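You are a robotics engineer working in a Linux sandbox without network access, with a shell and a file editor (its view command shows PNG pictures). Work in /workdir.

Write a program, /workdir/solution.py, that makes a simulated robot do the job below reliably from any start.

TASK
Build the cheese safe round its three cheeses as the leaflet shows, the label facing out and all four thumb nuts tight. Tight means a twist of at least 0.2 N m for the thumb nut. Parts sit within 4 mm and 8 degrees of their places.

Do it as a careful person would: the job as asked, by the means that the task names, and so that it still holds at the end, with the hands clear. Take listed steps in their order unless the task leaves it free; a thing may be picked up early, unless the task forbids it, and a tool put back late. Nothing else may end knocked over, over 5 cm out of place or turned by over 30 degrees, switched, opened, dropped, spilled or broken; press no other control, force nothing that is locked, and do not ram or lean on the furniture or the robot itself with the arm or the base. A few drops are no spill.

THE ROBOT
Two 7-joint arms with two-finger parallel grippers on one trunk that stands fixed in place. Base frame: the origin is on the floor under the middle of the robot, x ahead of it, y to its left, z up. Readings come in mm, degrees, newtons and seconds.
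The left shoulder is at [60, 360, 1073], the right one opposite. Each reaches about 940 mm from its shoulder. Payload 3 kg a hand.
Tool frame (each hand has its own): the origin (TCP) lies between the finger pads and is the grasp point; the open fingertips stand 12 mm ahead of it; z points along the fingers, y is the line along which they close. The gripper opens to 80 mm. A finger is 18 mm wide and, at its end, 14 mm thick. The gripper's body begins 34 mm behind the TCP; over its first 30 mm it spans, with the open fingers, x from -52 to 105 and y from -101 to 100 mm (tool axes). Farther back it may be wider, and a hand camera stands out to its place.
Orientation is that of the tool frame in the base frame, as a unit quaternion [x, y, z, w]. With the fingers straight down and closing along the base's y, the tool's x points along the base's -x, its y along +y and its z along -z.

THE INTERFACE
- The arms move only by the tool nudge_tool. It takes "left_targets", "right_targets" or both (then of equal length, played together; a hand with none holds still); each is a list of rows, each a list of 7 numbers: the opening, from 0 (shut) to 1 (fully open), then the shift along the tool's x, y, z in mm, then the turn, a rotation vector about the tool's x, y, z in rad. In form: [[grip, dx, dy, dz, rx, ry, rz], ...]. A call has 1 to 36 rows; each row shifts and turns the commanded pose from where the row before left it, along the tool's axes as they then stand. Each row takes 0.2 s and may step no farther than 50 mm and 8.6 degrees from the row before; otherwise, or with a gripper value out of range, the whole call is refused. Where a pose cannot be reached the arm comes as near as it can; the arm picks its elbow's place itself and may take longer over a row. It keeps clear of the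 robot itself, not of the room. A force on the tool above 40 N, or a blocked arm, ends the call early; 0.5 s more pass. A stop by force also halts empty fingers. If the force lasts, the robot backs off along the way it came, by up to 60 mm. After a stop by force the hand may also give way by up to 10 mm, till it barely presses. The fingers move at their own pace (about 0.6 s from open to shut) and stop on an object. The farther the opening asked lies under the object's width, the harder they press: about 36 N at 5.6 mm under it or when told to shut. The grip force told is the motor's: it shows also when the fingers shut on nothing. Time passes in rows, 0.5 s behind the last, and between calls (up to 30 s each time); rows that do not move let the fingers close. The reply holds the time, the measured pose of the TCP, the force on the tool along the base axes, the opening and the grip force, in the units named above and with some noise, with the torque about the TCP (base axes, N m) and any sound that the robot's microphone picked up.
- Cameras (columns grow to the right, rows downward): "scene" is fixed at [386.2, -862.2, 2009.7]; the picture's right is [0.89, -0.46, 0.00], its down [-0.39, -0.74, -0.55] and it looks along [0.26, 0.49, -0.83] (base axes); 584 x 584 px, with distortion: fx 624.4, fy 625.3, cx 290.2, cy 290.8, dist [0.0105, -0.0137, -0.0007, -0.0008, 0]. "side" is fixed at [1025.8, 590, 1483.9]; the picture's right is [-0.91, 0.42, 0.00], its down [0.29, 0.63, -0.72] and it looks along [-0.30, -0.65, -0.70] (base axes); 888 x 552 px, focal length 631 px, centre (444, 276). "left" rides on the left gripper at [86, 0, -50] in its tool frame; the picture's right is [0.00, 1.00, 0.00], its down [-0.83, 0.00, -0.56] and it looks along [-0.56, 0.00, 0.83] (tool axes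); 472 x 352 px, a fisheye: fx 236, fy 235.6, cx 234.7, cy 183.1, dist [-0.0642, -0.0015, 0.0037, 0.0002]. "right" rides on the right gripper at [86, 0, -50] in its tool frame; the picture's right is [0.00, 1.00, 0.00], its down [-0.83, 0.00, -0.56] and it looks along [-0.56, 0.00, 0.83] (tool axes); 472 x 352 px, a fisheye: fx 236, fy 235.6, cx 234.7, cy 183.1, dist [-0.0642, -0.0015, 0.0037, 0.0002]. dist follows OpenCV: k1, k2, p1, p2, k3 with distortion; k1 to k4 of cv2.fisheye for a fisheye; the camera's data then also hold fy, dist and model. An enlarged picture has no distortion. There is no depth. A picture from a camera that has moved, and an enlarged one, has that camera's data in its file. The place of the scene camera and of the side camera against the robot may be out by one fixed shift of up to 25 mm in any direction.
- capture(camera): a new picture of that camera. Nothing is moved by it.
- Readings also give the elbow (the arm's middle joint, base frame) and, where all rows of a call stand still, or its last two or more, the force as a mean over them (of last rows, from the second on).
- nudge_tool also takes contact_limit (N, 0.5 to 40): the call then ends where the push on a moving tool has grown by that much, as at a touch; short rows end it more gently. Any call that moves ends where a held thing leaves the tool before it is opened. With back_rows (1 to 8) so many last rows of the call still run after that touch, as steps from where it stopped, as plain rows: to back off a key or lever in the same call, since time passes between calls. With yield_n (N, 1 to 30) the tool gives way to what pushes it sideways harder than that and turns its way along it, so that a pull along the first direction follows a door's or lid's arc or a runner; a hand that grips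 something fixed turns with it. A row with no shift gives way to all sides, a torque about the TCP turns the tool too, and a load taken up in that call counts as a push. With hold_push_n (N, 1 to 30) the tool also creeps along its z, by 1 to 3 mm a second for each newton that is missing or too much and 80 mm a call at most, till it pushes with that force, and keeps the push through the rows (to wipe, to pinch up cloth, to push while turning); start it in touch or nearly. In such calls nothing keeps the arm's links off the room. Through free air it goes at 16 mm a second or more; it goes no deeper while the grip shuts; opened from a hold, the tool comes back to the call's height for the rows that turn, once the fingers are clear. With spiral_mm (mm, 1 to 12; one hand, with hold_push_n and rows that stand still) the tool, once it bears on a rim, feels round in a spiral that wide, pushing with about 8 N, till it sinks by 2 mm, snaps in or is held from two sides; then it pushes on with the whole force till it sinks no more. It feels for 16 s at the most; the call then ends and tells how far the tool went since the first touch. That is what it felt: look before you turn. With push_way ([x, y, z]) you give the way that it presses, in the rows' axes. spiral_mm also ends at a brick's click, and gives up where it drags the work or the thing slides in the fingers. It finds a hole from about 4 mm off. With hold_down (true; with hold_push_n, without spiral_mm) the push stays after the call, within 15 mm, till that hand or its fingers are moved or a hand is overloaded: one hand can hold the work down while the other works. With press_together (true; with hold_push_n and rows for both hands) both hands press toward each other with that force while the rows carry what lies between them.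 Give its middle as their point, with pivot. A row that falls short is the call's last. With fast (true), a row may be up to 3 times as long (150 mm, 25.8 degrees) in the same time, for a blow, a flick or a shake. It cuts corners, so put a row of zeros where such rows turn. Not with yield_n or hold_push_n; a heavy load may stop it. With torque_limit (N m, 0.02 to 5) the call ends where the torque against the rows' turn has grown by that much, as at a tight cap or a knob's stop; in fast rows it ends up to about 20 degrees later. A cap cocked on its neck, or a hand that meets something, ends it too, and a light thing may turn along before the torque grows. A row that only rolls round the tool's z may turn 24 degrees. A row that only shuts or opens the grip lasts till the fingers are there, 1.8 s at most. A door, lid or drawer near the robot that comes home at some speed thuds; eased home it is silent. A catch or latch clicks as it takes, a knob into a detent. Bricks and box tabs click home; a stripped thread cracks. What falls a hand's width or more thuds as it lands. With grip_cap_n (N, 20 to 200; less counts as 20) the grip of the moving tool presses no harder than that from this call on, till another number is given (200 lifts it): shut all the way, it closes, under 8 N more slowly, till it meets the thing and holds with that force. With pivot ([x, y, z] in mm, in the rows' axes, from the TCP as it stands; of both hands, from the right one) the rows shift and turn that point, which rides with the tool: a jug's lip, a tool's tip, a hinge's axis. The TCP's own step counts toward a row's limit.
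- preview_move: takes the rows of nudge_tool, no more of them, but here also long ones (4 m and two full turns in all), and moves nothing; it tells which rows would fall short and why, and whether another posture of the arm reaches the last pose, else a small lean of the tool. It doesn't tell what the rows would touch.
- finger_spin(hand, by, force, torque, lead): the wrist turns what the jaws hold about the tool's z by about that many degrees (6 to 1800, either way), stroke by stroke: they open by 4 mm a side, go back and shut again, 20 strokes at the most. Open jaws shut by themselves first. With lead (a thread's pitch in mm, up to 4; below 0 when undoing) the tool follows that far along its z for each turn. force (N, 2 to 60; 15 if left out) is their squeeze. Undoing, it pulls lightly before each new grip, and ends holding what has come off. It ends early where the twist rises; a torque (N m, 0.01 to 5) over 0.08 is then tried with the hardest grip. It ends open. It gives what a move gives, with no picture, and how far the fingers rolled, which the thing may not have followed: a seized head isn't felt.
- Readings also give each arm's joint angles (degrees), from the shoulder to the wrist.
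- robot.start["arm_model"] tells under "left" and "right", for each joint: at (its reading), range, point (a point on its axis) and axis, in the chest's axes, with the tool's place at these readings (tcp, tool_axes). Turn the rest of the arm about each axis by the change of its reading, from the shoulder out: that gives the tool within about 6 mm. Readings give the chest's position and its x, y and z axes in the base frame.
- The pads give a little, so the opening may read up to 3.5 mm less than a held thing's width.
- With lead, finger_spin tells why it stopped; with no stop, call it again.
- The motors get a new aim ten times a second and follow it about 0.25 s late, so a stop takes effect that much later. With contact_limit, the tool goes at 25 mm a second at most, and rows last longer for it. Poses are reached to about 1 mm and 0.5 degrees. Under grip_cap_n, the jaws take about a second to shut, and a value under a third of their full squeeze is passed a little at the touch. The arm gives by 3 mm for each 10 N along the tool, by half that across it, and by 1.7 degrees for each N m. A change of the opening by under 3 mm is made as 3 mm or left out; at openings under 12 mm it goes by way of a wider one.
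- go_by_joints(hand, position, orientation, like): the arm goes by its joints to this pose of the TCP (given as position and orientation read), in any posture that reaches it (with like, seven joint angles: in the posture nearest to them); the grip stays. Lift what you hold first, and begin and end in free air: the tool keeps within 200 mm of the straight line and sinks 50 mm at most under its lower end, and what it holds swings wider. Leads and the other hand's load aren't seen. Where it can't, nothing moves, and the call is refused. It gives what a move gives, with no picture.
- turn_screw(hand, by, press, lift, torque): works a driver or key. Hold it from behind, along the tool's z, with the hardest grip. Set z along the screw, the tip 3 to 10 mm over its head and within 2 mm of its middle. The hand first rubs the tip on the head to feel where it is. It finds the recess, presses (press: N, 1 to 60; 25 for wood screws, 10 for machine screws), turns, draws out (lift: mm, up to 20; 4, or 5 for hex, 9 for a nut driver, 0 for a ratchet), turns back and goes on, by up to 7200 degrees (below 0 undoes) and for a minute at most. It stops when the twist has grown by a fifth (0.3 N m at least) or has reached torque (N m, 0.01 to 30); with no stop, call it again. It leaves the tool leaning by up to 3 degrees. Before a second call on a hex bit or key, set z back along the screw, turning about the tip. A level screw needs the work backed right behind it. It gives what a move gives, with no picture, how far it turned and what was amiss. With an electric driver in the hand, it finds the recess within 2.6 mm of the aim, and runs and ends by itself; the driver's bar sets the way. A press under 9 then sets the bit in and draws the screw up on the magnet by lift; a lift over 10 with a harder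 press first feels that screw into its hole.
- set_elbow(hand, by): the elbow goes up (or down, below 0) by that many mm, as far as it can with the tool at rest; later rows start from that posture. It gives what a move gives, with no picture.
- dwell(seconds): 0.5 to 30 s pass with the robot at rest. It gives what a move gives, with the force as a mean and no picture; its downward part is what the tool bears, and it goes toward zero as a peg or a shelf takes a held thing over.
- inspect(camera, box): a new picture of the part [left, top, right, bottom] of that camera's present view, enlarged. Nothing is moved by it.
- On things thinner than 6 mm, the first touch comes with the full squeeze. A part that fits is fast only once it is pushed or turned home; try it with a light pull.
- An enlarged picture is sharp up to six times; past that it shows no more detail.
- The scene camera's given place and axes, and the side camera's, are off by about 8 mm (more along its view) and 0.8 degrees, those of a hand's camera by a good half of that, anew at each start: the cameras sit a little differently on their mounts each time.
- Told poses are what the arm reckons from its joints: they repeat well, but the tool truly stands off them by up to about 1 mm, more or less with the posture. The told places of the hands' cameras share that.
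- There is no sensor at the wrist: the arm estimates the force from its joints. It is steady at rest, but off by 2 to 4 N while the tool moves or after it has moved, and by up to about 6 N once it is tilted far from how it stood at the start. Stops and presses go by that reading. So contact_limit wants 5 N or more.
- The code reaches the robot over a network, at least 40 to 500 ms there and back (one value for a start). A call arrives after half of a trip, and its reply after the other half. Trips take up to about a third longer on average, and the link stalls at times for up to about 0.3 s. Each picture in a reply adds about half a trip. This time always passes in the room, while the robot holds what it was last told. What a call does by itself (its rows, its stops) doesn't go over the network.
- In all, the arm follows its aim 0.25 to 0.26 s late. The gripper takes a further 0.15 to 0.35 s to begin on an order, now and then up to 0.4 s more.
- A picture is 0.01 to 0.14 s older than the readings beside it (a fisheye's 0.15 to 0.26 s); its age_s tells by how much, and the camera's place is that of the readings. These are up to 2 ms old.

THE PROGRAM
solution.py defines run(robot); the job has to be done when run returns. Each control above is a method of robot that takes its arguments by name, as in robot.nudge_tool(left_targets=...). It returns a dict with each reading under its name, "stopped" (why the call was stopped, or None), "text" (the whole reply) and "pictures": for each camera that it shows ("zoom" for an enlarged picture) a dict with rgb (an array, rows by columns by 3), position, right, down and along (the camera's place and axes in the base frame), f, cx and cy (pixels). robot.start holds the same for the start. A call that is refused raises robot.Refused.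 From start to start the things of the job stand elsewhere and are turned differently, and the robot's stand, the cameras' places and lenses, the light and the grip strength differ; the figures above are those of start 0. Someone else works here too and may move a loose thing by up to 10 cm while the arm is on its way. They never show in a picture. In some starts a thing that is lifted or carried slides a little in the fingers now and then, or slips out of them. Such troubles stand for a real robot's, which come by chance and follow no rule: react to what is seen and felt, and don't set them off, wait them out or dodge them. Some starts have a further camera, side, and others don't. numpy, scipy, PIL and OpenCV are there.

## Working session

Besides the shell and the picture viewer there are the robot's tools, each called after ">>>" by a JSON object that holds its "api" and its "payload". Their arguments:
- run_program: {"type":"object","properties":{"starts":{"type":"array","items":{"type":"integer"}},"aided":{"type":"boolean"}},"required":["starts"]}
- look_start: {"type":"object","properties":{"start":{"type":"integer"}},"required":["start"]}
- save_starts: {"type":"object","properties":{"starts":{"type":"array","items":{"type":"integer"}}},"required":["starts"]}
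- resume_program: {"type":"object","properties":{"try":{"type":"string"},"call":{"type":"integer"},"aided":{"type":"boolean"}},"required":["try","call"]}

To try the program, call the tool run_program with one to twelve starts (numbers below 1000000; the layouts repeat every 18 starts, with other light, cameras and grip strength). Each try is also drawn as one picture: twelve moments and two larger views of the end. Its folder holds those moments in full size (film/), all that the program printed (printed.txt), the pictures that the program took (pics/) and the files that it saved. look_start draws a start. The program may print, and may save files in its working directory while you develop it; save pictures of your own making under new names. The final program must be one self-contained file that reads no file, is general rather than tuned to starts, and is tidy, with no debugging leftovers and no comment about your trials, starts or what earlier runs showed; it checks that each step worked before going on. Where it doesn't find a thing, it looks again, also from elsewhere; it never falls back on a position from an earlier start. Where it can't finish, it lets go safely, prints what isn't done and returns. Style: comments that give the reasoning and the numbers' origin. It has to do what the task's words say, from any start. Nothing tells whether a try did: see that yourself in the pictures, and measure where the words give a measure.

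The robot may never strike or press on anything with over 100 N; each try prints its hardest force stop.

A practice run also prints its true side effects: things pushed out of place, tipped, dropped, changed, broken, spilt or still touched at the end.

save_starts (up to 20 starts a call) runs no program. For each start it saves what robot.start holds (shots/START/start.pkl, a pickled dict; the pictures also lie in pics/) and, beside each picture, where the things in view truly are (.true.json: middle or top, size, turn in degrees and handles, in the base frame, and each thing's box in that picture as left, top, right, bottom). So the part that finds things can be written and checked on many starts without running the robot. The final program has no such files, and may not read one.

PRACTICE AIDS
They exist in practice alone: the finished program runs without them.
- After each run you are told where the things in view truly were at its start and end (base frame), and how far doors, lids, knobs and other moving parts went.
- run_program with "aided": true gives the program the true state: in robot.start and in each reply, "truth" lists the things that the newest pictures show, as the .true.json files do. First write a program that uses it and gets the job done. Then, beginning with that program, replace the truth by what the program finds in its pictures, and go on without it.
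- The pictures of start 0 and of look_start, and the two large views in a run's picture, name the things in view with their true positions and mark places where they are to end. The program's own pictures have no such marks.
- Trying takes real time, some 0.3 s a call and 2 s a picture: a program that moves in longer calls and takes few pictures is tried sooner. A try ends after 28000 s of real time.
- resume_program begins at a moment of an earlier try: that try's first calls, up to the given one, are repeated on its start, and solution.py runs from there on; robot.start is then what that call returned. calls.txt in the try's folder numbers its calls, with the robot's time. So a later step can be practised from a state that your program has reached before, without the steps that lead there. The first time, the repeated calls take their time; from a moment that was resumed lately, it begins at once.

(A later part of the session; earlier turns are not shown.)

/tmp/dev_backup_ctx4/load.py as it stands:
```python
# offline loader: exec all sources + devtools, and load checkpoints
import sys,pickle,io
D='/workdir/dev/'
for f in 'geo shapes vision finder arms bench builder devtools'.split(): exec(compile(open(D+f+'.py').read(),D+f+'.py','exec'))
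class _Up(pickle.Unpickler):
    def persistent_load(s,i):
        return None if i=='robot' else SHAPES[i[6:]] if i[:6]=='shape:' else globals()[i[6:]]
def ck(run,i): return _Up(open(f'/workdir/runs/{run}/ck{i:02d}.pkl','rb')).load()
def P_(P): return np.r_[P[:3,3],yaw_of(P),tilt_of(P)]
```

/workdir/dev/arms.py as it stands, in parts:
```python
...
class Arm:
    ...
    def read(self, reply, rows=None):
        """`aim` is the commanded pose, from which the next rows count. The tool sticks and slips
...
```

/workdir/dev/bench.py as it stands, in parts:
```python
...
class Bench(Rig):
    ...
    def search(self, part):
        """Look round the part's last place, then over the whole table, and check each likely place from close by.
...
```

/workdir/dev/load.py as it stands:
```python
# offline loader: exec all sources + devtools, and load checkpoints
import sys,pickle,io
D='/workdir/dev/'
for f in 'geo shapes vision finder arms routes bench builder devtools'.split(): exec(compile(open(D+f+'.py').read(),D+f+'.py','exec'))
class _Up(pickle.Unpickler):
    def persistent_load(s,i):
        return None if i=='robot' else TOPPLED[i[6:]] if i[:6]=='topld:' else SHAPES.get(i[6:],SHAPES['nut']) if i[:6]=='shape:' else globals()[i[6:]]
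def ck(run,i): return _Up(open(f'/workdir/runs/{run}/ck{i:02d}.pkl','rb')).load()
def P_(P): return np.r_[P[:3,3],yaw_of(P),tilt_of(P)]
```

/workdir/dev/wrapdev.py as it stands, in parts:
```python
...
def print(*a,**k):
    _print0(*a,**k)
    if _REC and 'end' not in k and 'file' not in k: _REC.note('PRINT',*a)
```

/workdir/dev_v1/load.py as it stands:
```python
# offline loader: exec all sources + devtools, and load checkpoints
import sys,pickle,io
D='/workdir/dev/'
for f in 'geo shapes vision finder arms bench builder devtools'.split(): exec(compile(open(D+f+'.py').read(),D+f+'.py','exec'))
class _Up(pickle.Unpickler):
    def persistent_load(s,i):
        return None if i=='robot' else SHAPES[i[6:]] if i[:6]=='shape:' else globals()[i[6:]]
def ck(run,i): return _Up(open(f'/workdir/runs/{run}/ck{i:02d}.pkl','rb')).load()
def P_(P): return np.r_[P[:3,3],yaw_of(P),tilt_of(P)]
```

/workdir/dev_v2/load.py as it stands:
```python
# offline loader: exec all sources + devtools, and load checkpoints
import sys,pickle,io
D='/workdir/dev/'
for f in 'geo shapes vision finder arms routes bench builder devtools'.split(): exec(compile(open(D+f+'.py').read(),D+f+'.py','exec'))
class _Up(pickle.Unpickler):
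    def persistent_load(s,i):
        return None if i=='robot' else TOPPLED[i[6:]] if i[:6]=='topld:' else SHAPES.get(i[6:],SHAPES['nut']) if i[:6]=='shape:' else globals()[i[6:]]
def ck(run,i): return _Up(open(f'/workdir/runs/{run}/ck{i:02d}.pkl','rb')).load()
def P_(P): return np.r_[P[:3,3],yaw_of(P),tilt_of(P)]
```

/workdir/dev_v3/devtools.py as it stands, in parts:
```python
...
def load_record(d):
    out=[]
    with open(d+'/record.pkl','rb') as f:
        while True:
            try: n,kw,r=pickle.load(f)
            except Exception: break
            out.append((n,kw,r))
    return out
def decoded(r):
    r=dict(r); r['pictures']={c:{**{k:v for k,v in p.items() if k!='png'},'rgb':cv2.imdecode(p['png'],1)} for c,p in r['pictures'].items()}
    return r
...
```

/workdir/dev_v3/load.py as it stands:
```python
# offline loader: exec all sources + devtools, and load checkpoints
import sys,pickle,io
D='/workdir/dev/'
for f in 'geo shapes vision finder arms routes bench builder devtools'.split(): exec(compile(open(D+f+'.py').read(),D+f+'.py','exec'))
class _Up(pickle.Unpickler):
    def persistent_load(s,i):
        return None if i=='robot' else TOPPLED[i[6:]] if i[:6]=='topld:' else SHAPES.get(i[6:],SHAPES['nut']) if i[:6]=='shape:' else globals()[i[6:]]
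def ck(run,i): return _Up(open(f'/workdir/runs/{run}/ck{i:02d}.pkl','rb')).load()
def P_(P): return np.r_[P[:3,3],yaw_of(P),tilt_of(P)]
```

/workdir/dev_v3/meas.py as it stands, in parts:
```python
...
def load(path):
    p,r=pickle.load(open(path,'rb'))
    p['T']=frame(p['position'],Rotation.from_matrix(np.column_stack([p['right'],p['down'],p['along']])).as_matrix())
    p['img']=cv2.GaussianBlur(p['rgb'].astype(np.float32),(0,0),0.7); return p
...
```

View /tmp/a.png

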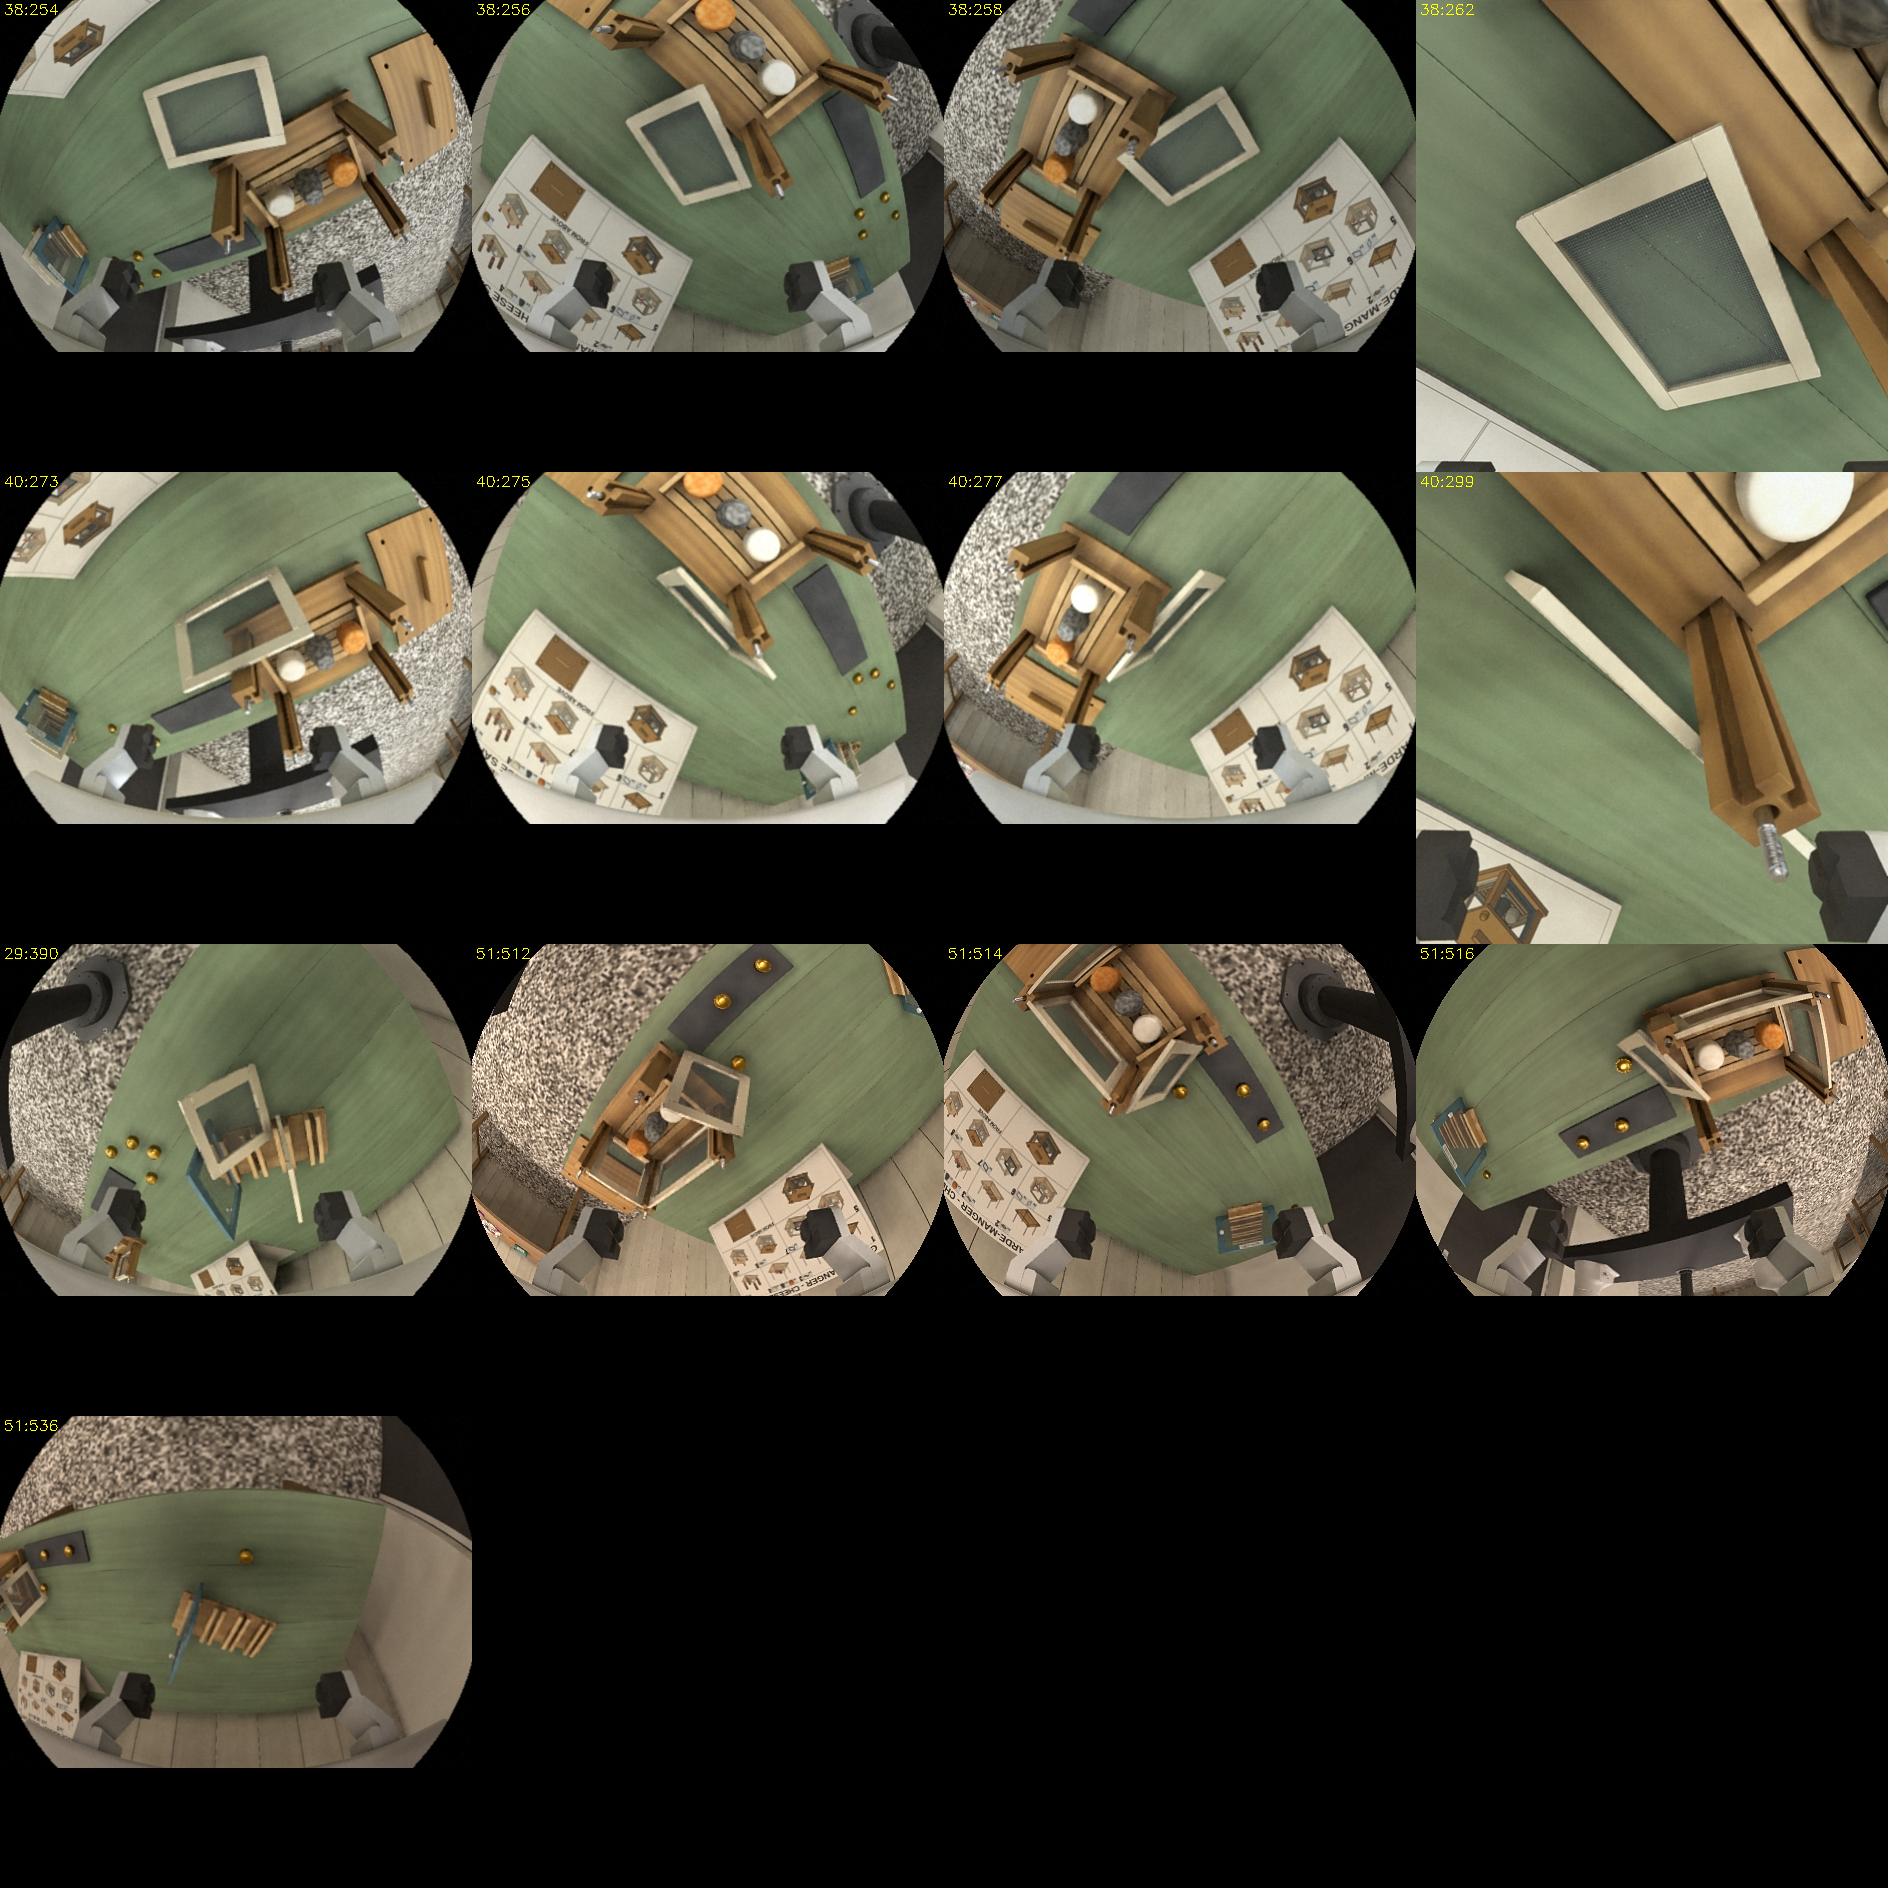

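```bash
cd /workdir; cat dev/geo.py; cat /tmp/lean.py; cat /tmp/why.py; sed -n 1,105p dev/wrapdev.py
```

```text
from contextlib import suppress
from functools import cache, partial
from itertools import chain, islice, product

import cv2
import numpy as np
from scipy.ndimage import gaussian_filter1d
from scipy.sparse import coo_matrix
from scipy.sparse.csgraph import dijkstra
from scipy.spatial.transform import Rotation

# ----------------------------------------------------------------------------
# Poses: 4 x 4 matrices in the base frame, mm
# ----------------------------------------------------------------------------

UP = np.array([0.0, 0.0, 1.0])


def frame(position=(0, 0, 0), axes=np.eye(3)):
    pose = np.eye(4)
    pose[:3, :3], pose[:3, 3] = axes, position
    return pose


def turn(axis, degrees):
    return frame(axes=Rotation.from_euler(axis, degrees, degrees=True).as_matrix())


def shift(x=0.0, y=0.0, z=0.0):
    return frame((x, y, z))


def placed(x, y, z, yaw):
    return shift(x, y, z) @ turn("z", yaw)


def from_step(step):
    """The pose of a small step: three shifts, then a rotation vector."""
    return frame(step[:3], Rotation.from_rotvec(step[3:]).as_matrix())


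def to_step(pose):
    return np.r_[pose[:3, 3], Rotation.from_matrix(pose[:3, :3]).as_rotvec()]


def inverse(pose):
    return frame(-pose[:3, :3].T @ pose[:3, 3], pose[:3, :3].T)


def apply(pose, points):
    return np.asarray(points, float) @ pose[:3, :3].T + pose[:3, 3]


def wrap(degrees):
    return (degrees + 180.0) % 360.0 - 180.0


def yaw_of(pose):
    return float(np.degrees(np.arctan2(pose[1, 0], pose[0, 0])))


def tilt_of(pose):
    return float(np.degrees(np.arccos(np.clip(pose[2, 2], -1, 1))))


def raised(pose, height):
    return shift(z=height) @ pose


def gap(a, b):
    """Distance (mm) and angle (degrees) between two poses."""
    step = to_step(inverse(a) @ b)
    return float(np.linalg.norm(step[:3])), float(np.degrees(np.linalg.norm(step[3:])))


def between(a, b, share):
    return a @ from_step(share * to_step(inverse(a) @ b))


def corners(low, high):
    return np.array([[x, y, z] for x in (low[0], high[0]) for y in (low[1], high[1])
                     for z in (low[2], high[2])], float)


def nearest_box(points, boxes, most):
    """The least distance from the points to the boxes, below 0 if one lies inside, `most` at most."""
    points = points[((points > boxes[:, 0].min(0) - most) & (points < boxes[:, 1].max(0) + most)).all(1)]
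    outside = np.maximum(boxes[:, 0] - points[:, None], points[:, None] - boxes[:, 1])
    return (np.linalg.norm(np.maximum(outside, 0), axis=2) + np.minimum(outside.max(2), 0)).min(initial=most)
exec(open('/workdir/dev/load.py').read())
b=ck('017_start31',12); cloud0=b.cloud(); arm=b.right
print(P_(b.base.pose))
for kind,rods in WALLS:
  panel=b.all_of(kind)[0]
  for aside,along in ((45,0),(45,12),(45,-12),(30,0),(65,0)):
    wall=b.wall(rods); mid=apply(b.base.pose,(*np.mean(rods,0),0)); out=mid-b.base.place; out/=np.linalg.norm(out)
    yaw=np.degrees(np.arctan2(out[1],out[0]))-90     # panel y = outward
    lean=np.degrees(np.arcsin((aside-16)/123))
    panel.pose=placed(*(mid+aside*out),yaw)@shift(along)@turn('x',lean)
    cloud=b.cloud([panel]); res=[]
    for end,x,tilt,depth in product((-1,1),range(-60,61,10),(0,15,30,-15,-30),(8,4)):
        if abs(x)>panel.shape.high[0]-12: continue
        g=Grip(tool_pose(end*x,0,PANEL_HEIGHT-depth,90-90*end,tilt),6,20); tool=panel.pose@g.pose
        if not arm.reaches(tool) or arm.want_of_bend(tool)>=20: continue
        res.append((round(min(clearance(tool@shift(z=-k),g.opening,cloud) for k in (0,22,45)),1),end,x,tilt,depth))
    res.sort(reverse=True)
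    print(kind,rods,aside,along,'lean %.0f'%lean,'std',[round(clearance(panel.pose@rail_grip(panel,e).pose,19,cloud),1) for e in(-1,1)],len([r for r in res if r[0]>1.5]),[tuple(map(float,r)) for r in res[:3]])
exec(open('/workdir/dev/load.py').read())
from collections import Counter
class U(_Up):
    def find_class(s,m,n): return globals()[n] if m=='sol' else super().find_class(m,n)
def why(b,arm,part,grips):
    c=Counter(); cloud=b.cloud([part]); bestroom=(-99,)
    for g in grips:
        tool=part.pose@g.pose
        if tool[2,2]>=-.3: c['notabove']+=1; continue
        if not arm.reaches(tool): c['reach']+=1; continue
        if arm.want_of_bend(tool)>=20: c['bend']+=1; continue
        if clearance(g.pose,g.opening,part.shape.skin)<=1: c['own']+=1; continue
        if table_clearance(tool,g.opening)<=1: c['table']+=1; continue
        room=min(clearance(tool@shift(z=-k),g.opening,cloud) for k in np.linspace(g.hover,0,3))
        if room<=1.5:
            c['room:'+min(b.in_room(),key=lambda p:99 if p is part else clearance(tool,g.opening,apply(p.pose,p.shape.skin))).kind]+=1
            if room>bestroom[0]: bestroom=(round(room,1),arm.stance(tool).round())
            continue
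        c['ok']+=1
    return dict(c),bestroom
for S in map(int,sys.argv[1:]):
    b=U(open(f'/tmp/fake_start{S}/end.pkl','rb')).load()
    print('==',S,'base',P_(b.base.pose))
    for part in b.parts:
        if part.seat is None and part.has_fallen and not part.hand:
            print(part.kind,part.middle.round(),'up',part.pose[:3,2].round(2),'z row',part.pose[2,:3].round(2))
            for arm in b.arms: print('  ',arm.name,why(b,arm,part,makeshift_grips(part)))
import os as _os
np.set_printoptions(suppress=True,precision=2,linewidth=200)
_REC=None
def _e(a,b): return to_step(inverse(a)@b)*[1,1,1,57.3,57.3,57.3]
def _p(P): return np.r_[P[:3,3],yaw_of(P),tilt_of(P)]
def _overlay(view,parts,others):
    im=view.rgb.clip(0,255).astype('u1').copy()
    for t in traces_of([view],parts,others,0.6):
        good=t.weight*(np.abs(t.linearise()[0])<np.maximum(.5*t.scale,.7))>.3
        for q,g in zip(t.pixels,good): cv2.circle(im,(int(q[0]*16),int(q[1]*16)),9,(0,255,255) if g else (255,0,255),-1,cv2.LINE_AA,4)
    return im
_fit0=fit
def fit(views,freedoms,others=(),*a,**k):
    before={p:p.pose for p in freedoms}
    r=_fit0(views,freedoms,others,*a,**k)
    if _REC and not _QUIET and 'widths' not in k and not (len(views)==1 and a==() and k.get('reach')==0):
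        for p in freedoms: _REC.note('  fit',p.kind,p.hand or '','sup %.2f'%r[p],'d',_e(before[p],p.pose),'at',to_step(inverse(before[p]@inverse(before[p]))@p.pose@turn('x',180))*[1,1,1,57.3,57.3,57.3] if p.hand else _p(p.pose))
        if views and _REC.n>_SURVEYED[0]:
            ims=[cv2.resize(_overlay(v,list(freedoms),list(dict.fromkeys([*others,*freedoms]))),(472,472)) for v in views]
            _os.makedirs('ov',exist_ok=True); cv2.imwrite(f'ov/{_REC.n:04d}_{list(freedoms)[0].kind.split()[0]}.jpg',np.hstack(ims)[...,::-1],[1,88])
    return r
_SURVEYED=[0]; _QUIET=[]
_mo0=make_out
def make_out(guess,views,others,cargo):
    _QUIET.append(1)
    try: part,sup=_mo0(guess,views,others,cargo)
    finally: _QUIET.pop()
    close=views[0].lens.get('model')!='fisheye' if views else False
    if _REC:
        _REC.note('  make_out','close' if close else 'wide',part.kind,'sup %.2f'%sup,'middle',part.middle,'yaw %.0f tilt %.0f'%(yaw_of(part.pose),tilt_of(part.pose)),'up',part.pose[2,:3])
        if close:
            ims=[cv2.resize(_overlay(v,[part],others),(472,472)) for v in views]
            _os.makedirs('ov',exist_ok=True); cv2.imwrite(f'ov/{_REC.n:04d}_found_{part.kind.split()[0]}.jpg',np.hstack(ims)[...,::-1],[1,88])
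    return part,sup
_held0=fit_held
def fit_held(view,part,sigma,others):
    p0=part.pose; r=_held0(view,part,sigma,others)
    if _REC:
        _REC.note('  hold',part.kind,'sup %.2f'%r,'d(tool)',_e(np.eye(4),part.pose@inverse(p0)),'at',_e(np.eye(4),part.pose@turn('x',180)))
        _os.makedirs('ov',exist_ok=True); cv2.imwrite(f'ov/{_REC.n:04d}_hold_{part.kind.split()[0]}.jpg',cv2.resize(_overlay(view,[part],others),(472,472))[...,::-1],[1,88])
    return r
_mp0,_ms0,_ls0=EndFace.measured_pose,EndFace.moved_since,label_side
_ei0=EndFace.__init__
def _ei(s,view,panel): _ei0(s,view,panel); s.dev=view,panel
def _mp(s):
    r=_mp0(s); view,panel=s.dev
    _REC.note('  endface foot',s.foot(),None if r is None else _e(np.eye(4),r@inverse(s.pose)),'at',None if r is None else _e(np.eye(4),r@inverse(panel.pose@inverse(s.pose)@inverse(rail_grip(panel,np.sign(r[0,0])).pose))))
    return r
def _ms(s,e):
    r=_ms0(s,e); _REC.note('  moved %.2f'%r); return r
EndFace.__init__,EndFace.measured_pose,EndFace.moved_since=_ei,_mp,_ms
def label_side(view,panel):
    r=_ls0(view,panel); pose=view.seen_pose(panel); side=np.sign(inverse(pose)[1,3])
    red=lambda xs: view.colours(to_pixels(view.lens,apply(pose,[(x,3*side,RAIL+z) for x in xs for z in(4,7,10)]))[None])[0,:,0].mean()
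    _REC.note('  label',r,'seen side',side,'ratio %.2f'%(red(range(-24,25,3))/red((-46,-42,-38,38,42,46)))); return r
_play0=Rig.play
_CAP=[1750]
def _play(s,rows,**o):
    if s.robot.clock>_CAP[0]: _CAP[0]=1e9; raise Failure('dev time cap')
    r=_play0(s,rows,**o)
    _REC.note('play',*[f'{a.name[0]}{len(q)} {a.stance(a.pose)} w{a.width} g{s.robot.last.get(a.name+"_grip_force")} F{a.force} M{np.array(s.robot.last[a.name+"_moment"])}' for a,q in rows.items()],o or '',s.robot.last.get('heard') or '')
    return r
Rig.play=_play
class _Pk(_pickle.Pickler):
    def persistent_id(s,o):
        if isinstance(o,Recorder): return 'robot'
        if isinstance(o,Shape):
            for k,v in SHAPES.items():
                if v is o: return 'shape:'+k
            for k,v in TOPPLED.items():
                if v is o: return 'topld:'+k
        if isinstance(o,type) and globals().get(o.__name__) is o: return 'class:'+o.__name__
class _Up(_pickle.Unpickler):
    def persistent_load(s,i):
        return _REC if i=='robot' else SHAPES[i[6:]] if i[:6]=='shape:' else TOPPLED[i[6:]] if i[:6]=='topld:' else globals()[i[6:]]
def run(robot):
    global _REC
    robot=_REC=Recorder(robot); first=0
    if RESUME:
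        import io,base64
        first,n0,blob=RESUME; b=_Up(io.BytesIO(base64.b64decode(blob))).load(); robot.n=n0
        if 'left_position' in robot.start:
            for a in b.arms: a.read(robot.start)
    else: b=Builder(robot)
    steps=b.steps(); import re
    S=int((re.findall(r'start(\d+)$',_os.getcwd())or[-1])[0]); skip=globals().get('SKIPS',{}).get(S,SKIP if not ONLY or S in ONLY else [])
    try:
        for i,(name,step) in enumerate(steps):
            if i<first or name in skip: continue
            if i>=STOP: break
            with open(f'ck{i:02d}.pkl','wb') as f: _Pk(f).dump(b); _pickle.dump(robot.n,f)
            robot.note('=====',i,name); t=robot.clock
            _SURVEYED[0]=10**9 if i==0 else 0
            b.carry_out(step)
            print(i,name,'%.0f'%(robot.clock-t),end='; ')
        with open(f'ck{i if i>=STOP else i+1:02d}.pkl','wb') as f: _Pk(f).dump(b); _pickle.dump(robot.n,f)
        if EXTRA: EXTRA(b,S)
        if STOP>50: b.stand_down(); print('DONE %.0f'%robot.clock)
    except Exception as e:
        robot.note('EXC',_traceback.format_exc()); print('\nFAILED',name,repr(e))
        b.stand_down()
_print0=print
def print(*a,**k):
    _print0(*a,**k)
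    if _REC and 'end' not in k and 'file' not in k: _REC.note('PRINT',*a)
```

```bash
cd /workdir; cat > /tmp/cases.py <<'E'
exec(open('/workdir/dev/load.py').read())
import re,os
cases=[]
for d in sorted(glob.glob('/workdir/runs/01[6-9]_start*')):
    L=open(d+'/log.txt').read().split('\n')
    if not any(re.search(r'make_out wide \w+ panel',l) for l in L): continue
    R=load_record(d); run=os.path.basename(d); step=0; done=set()
    for j,l in enumerate(L):
        if '=====' in l: step=int(l.split('=====')[1].split()[0])
        m=re.match(r'\[(\d+) \d+\] +make_out wide (\w+ panel)',l)
        if m:
            n=int(m.group(1))
            if R[n][0]=='capture' and R[n-1][0]!='capture' and n not in done:
                done.add(n); idx=[i for i in range(max(0,n-12),n+1) if R[i][0]=='capture'][-3:]
                if any(c[0]==run and c[1]==step and c[2]==m.group(2) and c[5] is None for c in cases): continue
                best=None; close=None
                for x in L[j:]:
                    q=re.match(r'\[(\d+) \d+\] +make_out close \w+ panel sup (\S+) middle \[([^\]]*)\] yaw (\S+) tilt (\S+)',x)
                    if q and (best is None or float(q.group(2))>best[0]): best=(float(q.group(2)),[float(v) for v in q.group(3).split()],float(q.group(4)),float(q.group(5))); close=[i for i in range(int(q.group(1))-12,int(q.group(1))+1) if R[i][0]=='inspect'][-3:]
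                    k=re.match(r'\[(\d+) ',x)
                    if k and int(k.group(1))>n and int(k.group(1))<len(R) and R[int(k.group(1))][0]=='capture' or '=====' in x or best and best[0]>.62: break
                try: b=ck(run,step)
                except Exception as e: print(run,'ck',e); continue
                cams={a.name:a.camera for a in b.arms}
                def V(i):
                    h=R[i][1]['camera']; last=next(r for _,_,r in R[i::-1] if not isinstance(r,str) and 'left_position' in r)
                    return (list(decoded(R[i][2])['pictures'].values())[0],h,last[h+'_gripper_width'])
                ok=best and best[0]>.45
                cases.append((run,step,m.group(2),[V(i) for i in idx],[V(i) for i in close] if ok else None,best if ok and best[0]>.62 else None,best))
                print(len(cases)-1,run,step,m.group(2),idx,best)
pickle.dump(cases,open('/tmp/cases.pkl','wb'))
E
timeout 550 python3 /tmp/cases.py
```

```text
0 016_start18 13 short panel [521, 523, 525] (0.68, [702.12, 148.3, 743.63], 1.0, 90.0)
1 016_start18 13 short panel [550, 552, 554] (0.69, [702.26, 148.0, 743.66], 1.0, 90.0)
2 016_start18 13 short panel [567, 569, 571] (0.66, [623.79, 135.77, 743.57], 169.0, 90.0)
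3 016_start18 13 short panel [584, 586, 588] (0.61, [598.71, 134.64, 743.35], 162.0, 90.0)
4 016_start18 14 short panel [652, 654, 656] (0.59, [744.88, -427.73, 821.87], 90.0, 0.0)
5 017_start30 12 long panel [1974, 1976, 1978] (0.68, [802.42, -148.85, 743.43], 90.0, 90.0)
6 017_start30 12 long panel [2007, 2009, 2011] (0.61, [746.4, -100.95, 742.93], 114.0, 90.0)
7 017_start31 12 long panel [253, 255, 257] (0.75, [790.41, -481.11, 801.79], 90.0, 0.0)
8 018_start38 12 long panel [251, 253, 255] (0.85, [843.57, -347.01, 754.88], 67.0, 97.0)
9 018_start39 13 short panel [281, 283, 285] (0.85, [696.14, 70.11, 754.33], 105.0, 79.0)
10 018_start39 13 short panel [341, 343, 345] (0.89, [666.61, 49.18, 743.22], 105.0, 90.0)
11 018_start39 13 short panel [359, 361, 363] (0.87, [588.37, 17.81, 743.47], 146.0, 90.0)
12 018_start40 12 long panel [322, 324, 326] (0.77, [841.45, -363.87, 753.51], 78.0, 98.0)
13 018_start41 13 short panel [390, 392, 394] (0.75, [670.04, -153.21, 752.63], 16.0, 92.0)
14 018_start41 13 short panel [469, 471, 473] (0.89, [607.05, 67.86, 743.83], 145.0, 90.0)
15 018_start41 15 labelled panel [590, 592, 594] (0.73, [740.93, -186.59, 754.66], 77.0, 90.0)
16 018_start41 15 labelled panel [610, 612, 614] (0.81, [761.28, -129.79, 743.56], 78.0, 90.0)
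17 018_start41 15 labelled panel [738, 740, 742] (0.81, [613.03, 81.46, 743.53], 149.0, 90.0)
18 018_start42 12 long panel [372, 374, 376] (0.82, [815.25, -189.46, 743.76], 85.0, 90.0)
19 018_start42 12 long panel [472, 474, 476] (0.8, [599.09, 52.0, 743.49], 178.0, 90.0)
20 018_start43 13 short panel [279, 281, 283] (0.9, [621.43, -240.35, 751.77], 38.0, 90.0)
21 018_start43 13 short panel [297, 299, 301] (0.84, [582.72, -222.98, 749.81], 58.0, 83.0)
22 018_start47 12 long panel [420, 422, 424] (0.5, [789.74, 179.66, 809.34], 143.0, 0.0)
23 018_start48 14 short panel [359, 361, 363] (0.48, [714.75, -305.35, 808.31], -1.0, 5.0)
24 019_start29 13 short panel [388, 390, 392] (0.31, [520.14, 112.39, 798.58], 90.0, 31.0)
25 019_start30 13 short panel [316, 318, 320] (0.81, [677.44, -191.17, 750.24], 82.0, 96.0)
26 019_start30 13 short panel [336, 338, 340] (0.89, [737.7, -160.25, 743.66], 82.0, 90.0)
27 019_start30 13 short panel [406, 408, 410] (0.85, [601.17, 161.81, 743.9], 141.0, 90.0)
28 019_start38 12 long panel [254, 256, 258] (0.84, [839.4, -357.01, 755.17], 70.0, 98.0)
29 019_start39 13 short panel [282, 284, 286] (0.81, [719.49, 61.15, 754.36], 89.0, 90.0)
30 019_start39 13 short panel [328, 330, 332] (0.89, [692.15, 24.47, 743.59], 72.0, 90.0)
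31 019_start39 13 short panel [374, 376, 378] (0.86, [593.54, 22.58, 743.58], 152.0, 90.0)
32 019_start39 15 labelled panel [498, 500, 502] (0.79, [670.62, -134.82, 752.87], 88.0, 96.0)
33 019_start39 15 labelled panel [560, 562, 564] (0.49, [738.35, -122.45, 750.92], 88.0, 90.0)
34 019_start40 12 long panel [273, 275, 277] (0.38, [795.93, -356.62, 797.28], -95.0, 27.0)
35 019_start41 13 short panel [358, 360, 362] (0.81, [699.12, -159.89, 751.05], 27.0, 92.0)
36 019_start41 13 short panel [378, 380, 382] (0.79, [743.52, -116.79, 748.5], 66.0, 93.0)
37 019_start41 13 short panel [455, 457, 459] (0.89, [593.81, 74.02, 743.63], 146.0, 90.0)
38 019_start41 15 labelled panel [581, 583, 585] (0.73, [745.47, -183.33, 754.12], 72.0, 90.0)
39 019_start41 15 labelled panel [601, 603, 605] (0.74, [750.87, -178.05, 753.59], 71.0, 90.0)
40 019_start41 15 labelled panel [619, 621, 623] (0.82, [767.28, -139.65, 743.65], 69.0, 90.0)
41 019_start41 15 labelled panel [652, 654, 656] (0.83, [618.67, 70.84, 743.43], 149.0, 90.0)
42 019_start42 12 long panel [401, 403, 405] (0.81, [816.62, -178.21, 743.95], 87.0, 90.0)
43 019_start42 12 long panel [478, 480, 482] (0.74, [641.5, 35.66, 743.56], 169.0, 90.0)
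44 019_start42 12 long panel [496, 498, 500] (0.74, [617.09, 33.8, 743.53], 163.0, 90.0)
45 019_start42 12 long panel [539, 541, 543] (0.7, [696.38, -130.48, 748.58], 93.0, 94.0)
46 019_start42 12 long panel [571, 573, 575] (0.87, [725.98, -121.28, 743.92], 93.0, 90.0)
47 019_start42 12 long panel [603, 605, 607] (0.81, [622.25, 49.8, 743.57], 135.0, 90.0)
48 019_start42 14 short panel [722, 724, 726] (0.84, [696.65, 139.33, 743.36], 170.0, 90.0)
49 019_start42 14 short panel [755, 757, 759] (0.93, [670.66, 100.46, 743.47], 46.0, 90.0)
50 019_start42 14 short panel [773, 775, 777] (0.89, [646.54, 113.54, 743.62], 83.0, 90.0)
51 019_start42 14 short panel [791, 793, 795] (0.86, [591.33, 116.14, 743.62], 129.0, 90.0)
52 019_start43 13 short panel [282, 284, 286] (0.86, [644.81, -182.71, 751.74], 18.0, 90.0)
53 019_start43 13 short panel [371, 373, 375] (0.91, [598.48, -6.36, 743.78], 17.0, 90.0)
54 019_start43 13 short panel [391, 393, 395] (0.84, [590.24, 24.59, 743.86], 135.0, 90.0)
55 019_start43 15 labelled panel [504, 506, 508] (0.73, [695.53, -77.72, 751.36], 106.0, 93.0)
56 019_start43 15 labelled panel [554, 556, 558] (0.8, [740.62, -31.78, 749.89], 134.0, 90.0)
57 019_start43 15 labelled panel [600, 602, 604] (0.37, [608.69, 46.11, 743.05], 143.0, 90.0)
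58 019_start50 12 long panel [262, 264, 266] (0.71, [763.66, -478.32, 801.83], 89.0, 10.0)
59 019_start51 12 long panel [263, 265, 267] (0.91, [861.87, -420.63, 743.8], 77.0, 90.0)
60 019_start51 12 long panel [343, 345, 347] (0.91, [619.05, 40.22, 742.76], 6.0, 90.0)
61 019_start51 12 long panel [361, 363, 365] (0.85, [618.53, 39.25, 742.87], 176.0, 90.0)
62 019_start51 12 long panel [381, 383, 385] (0.84, [612.92, 38.27, 742.85], 170.0, 90.0)
63 019_start51 14 short panel [512, 514, 516] (0.42, [522.3, -385.58, 798.51], 90.0, 23.0)
```

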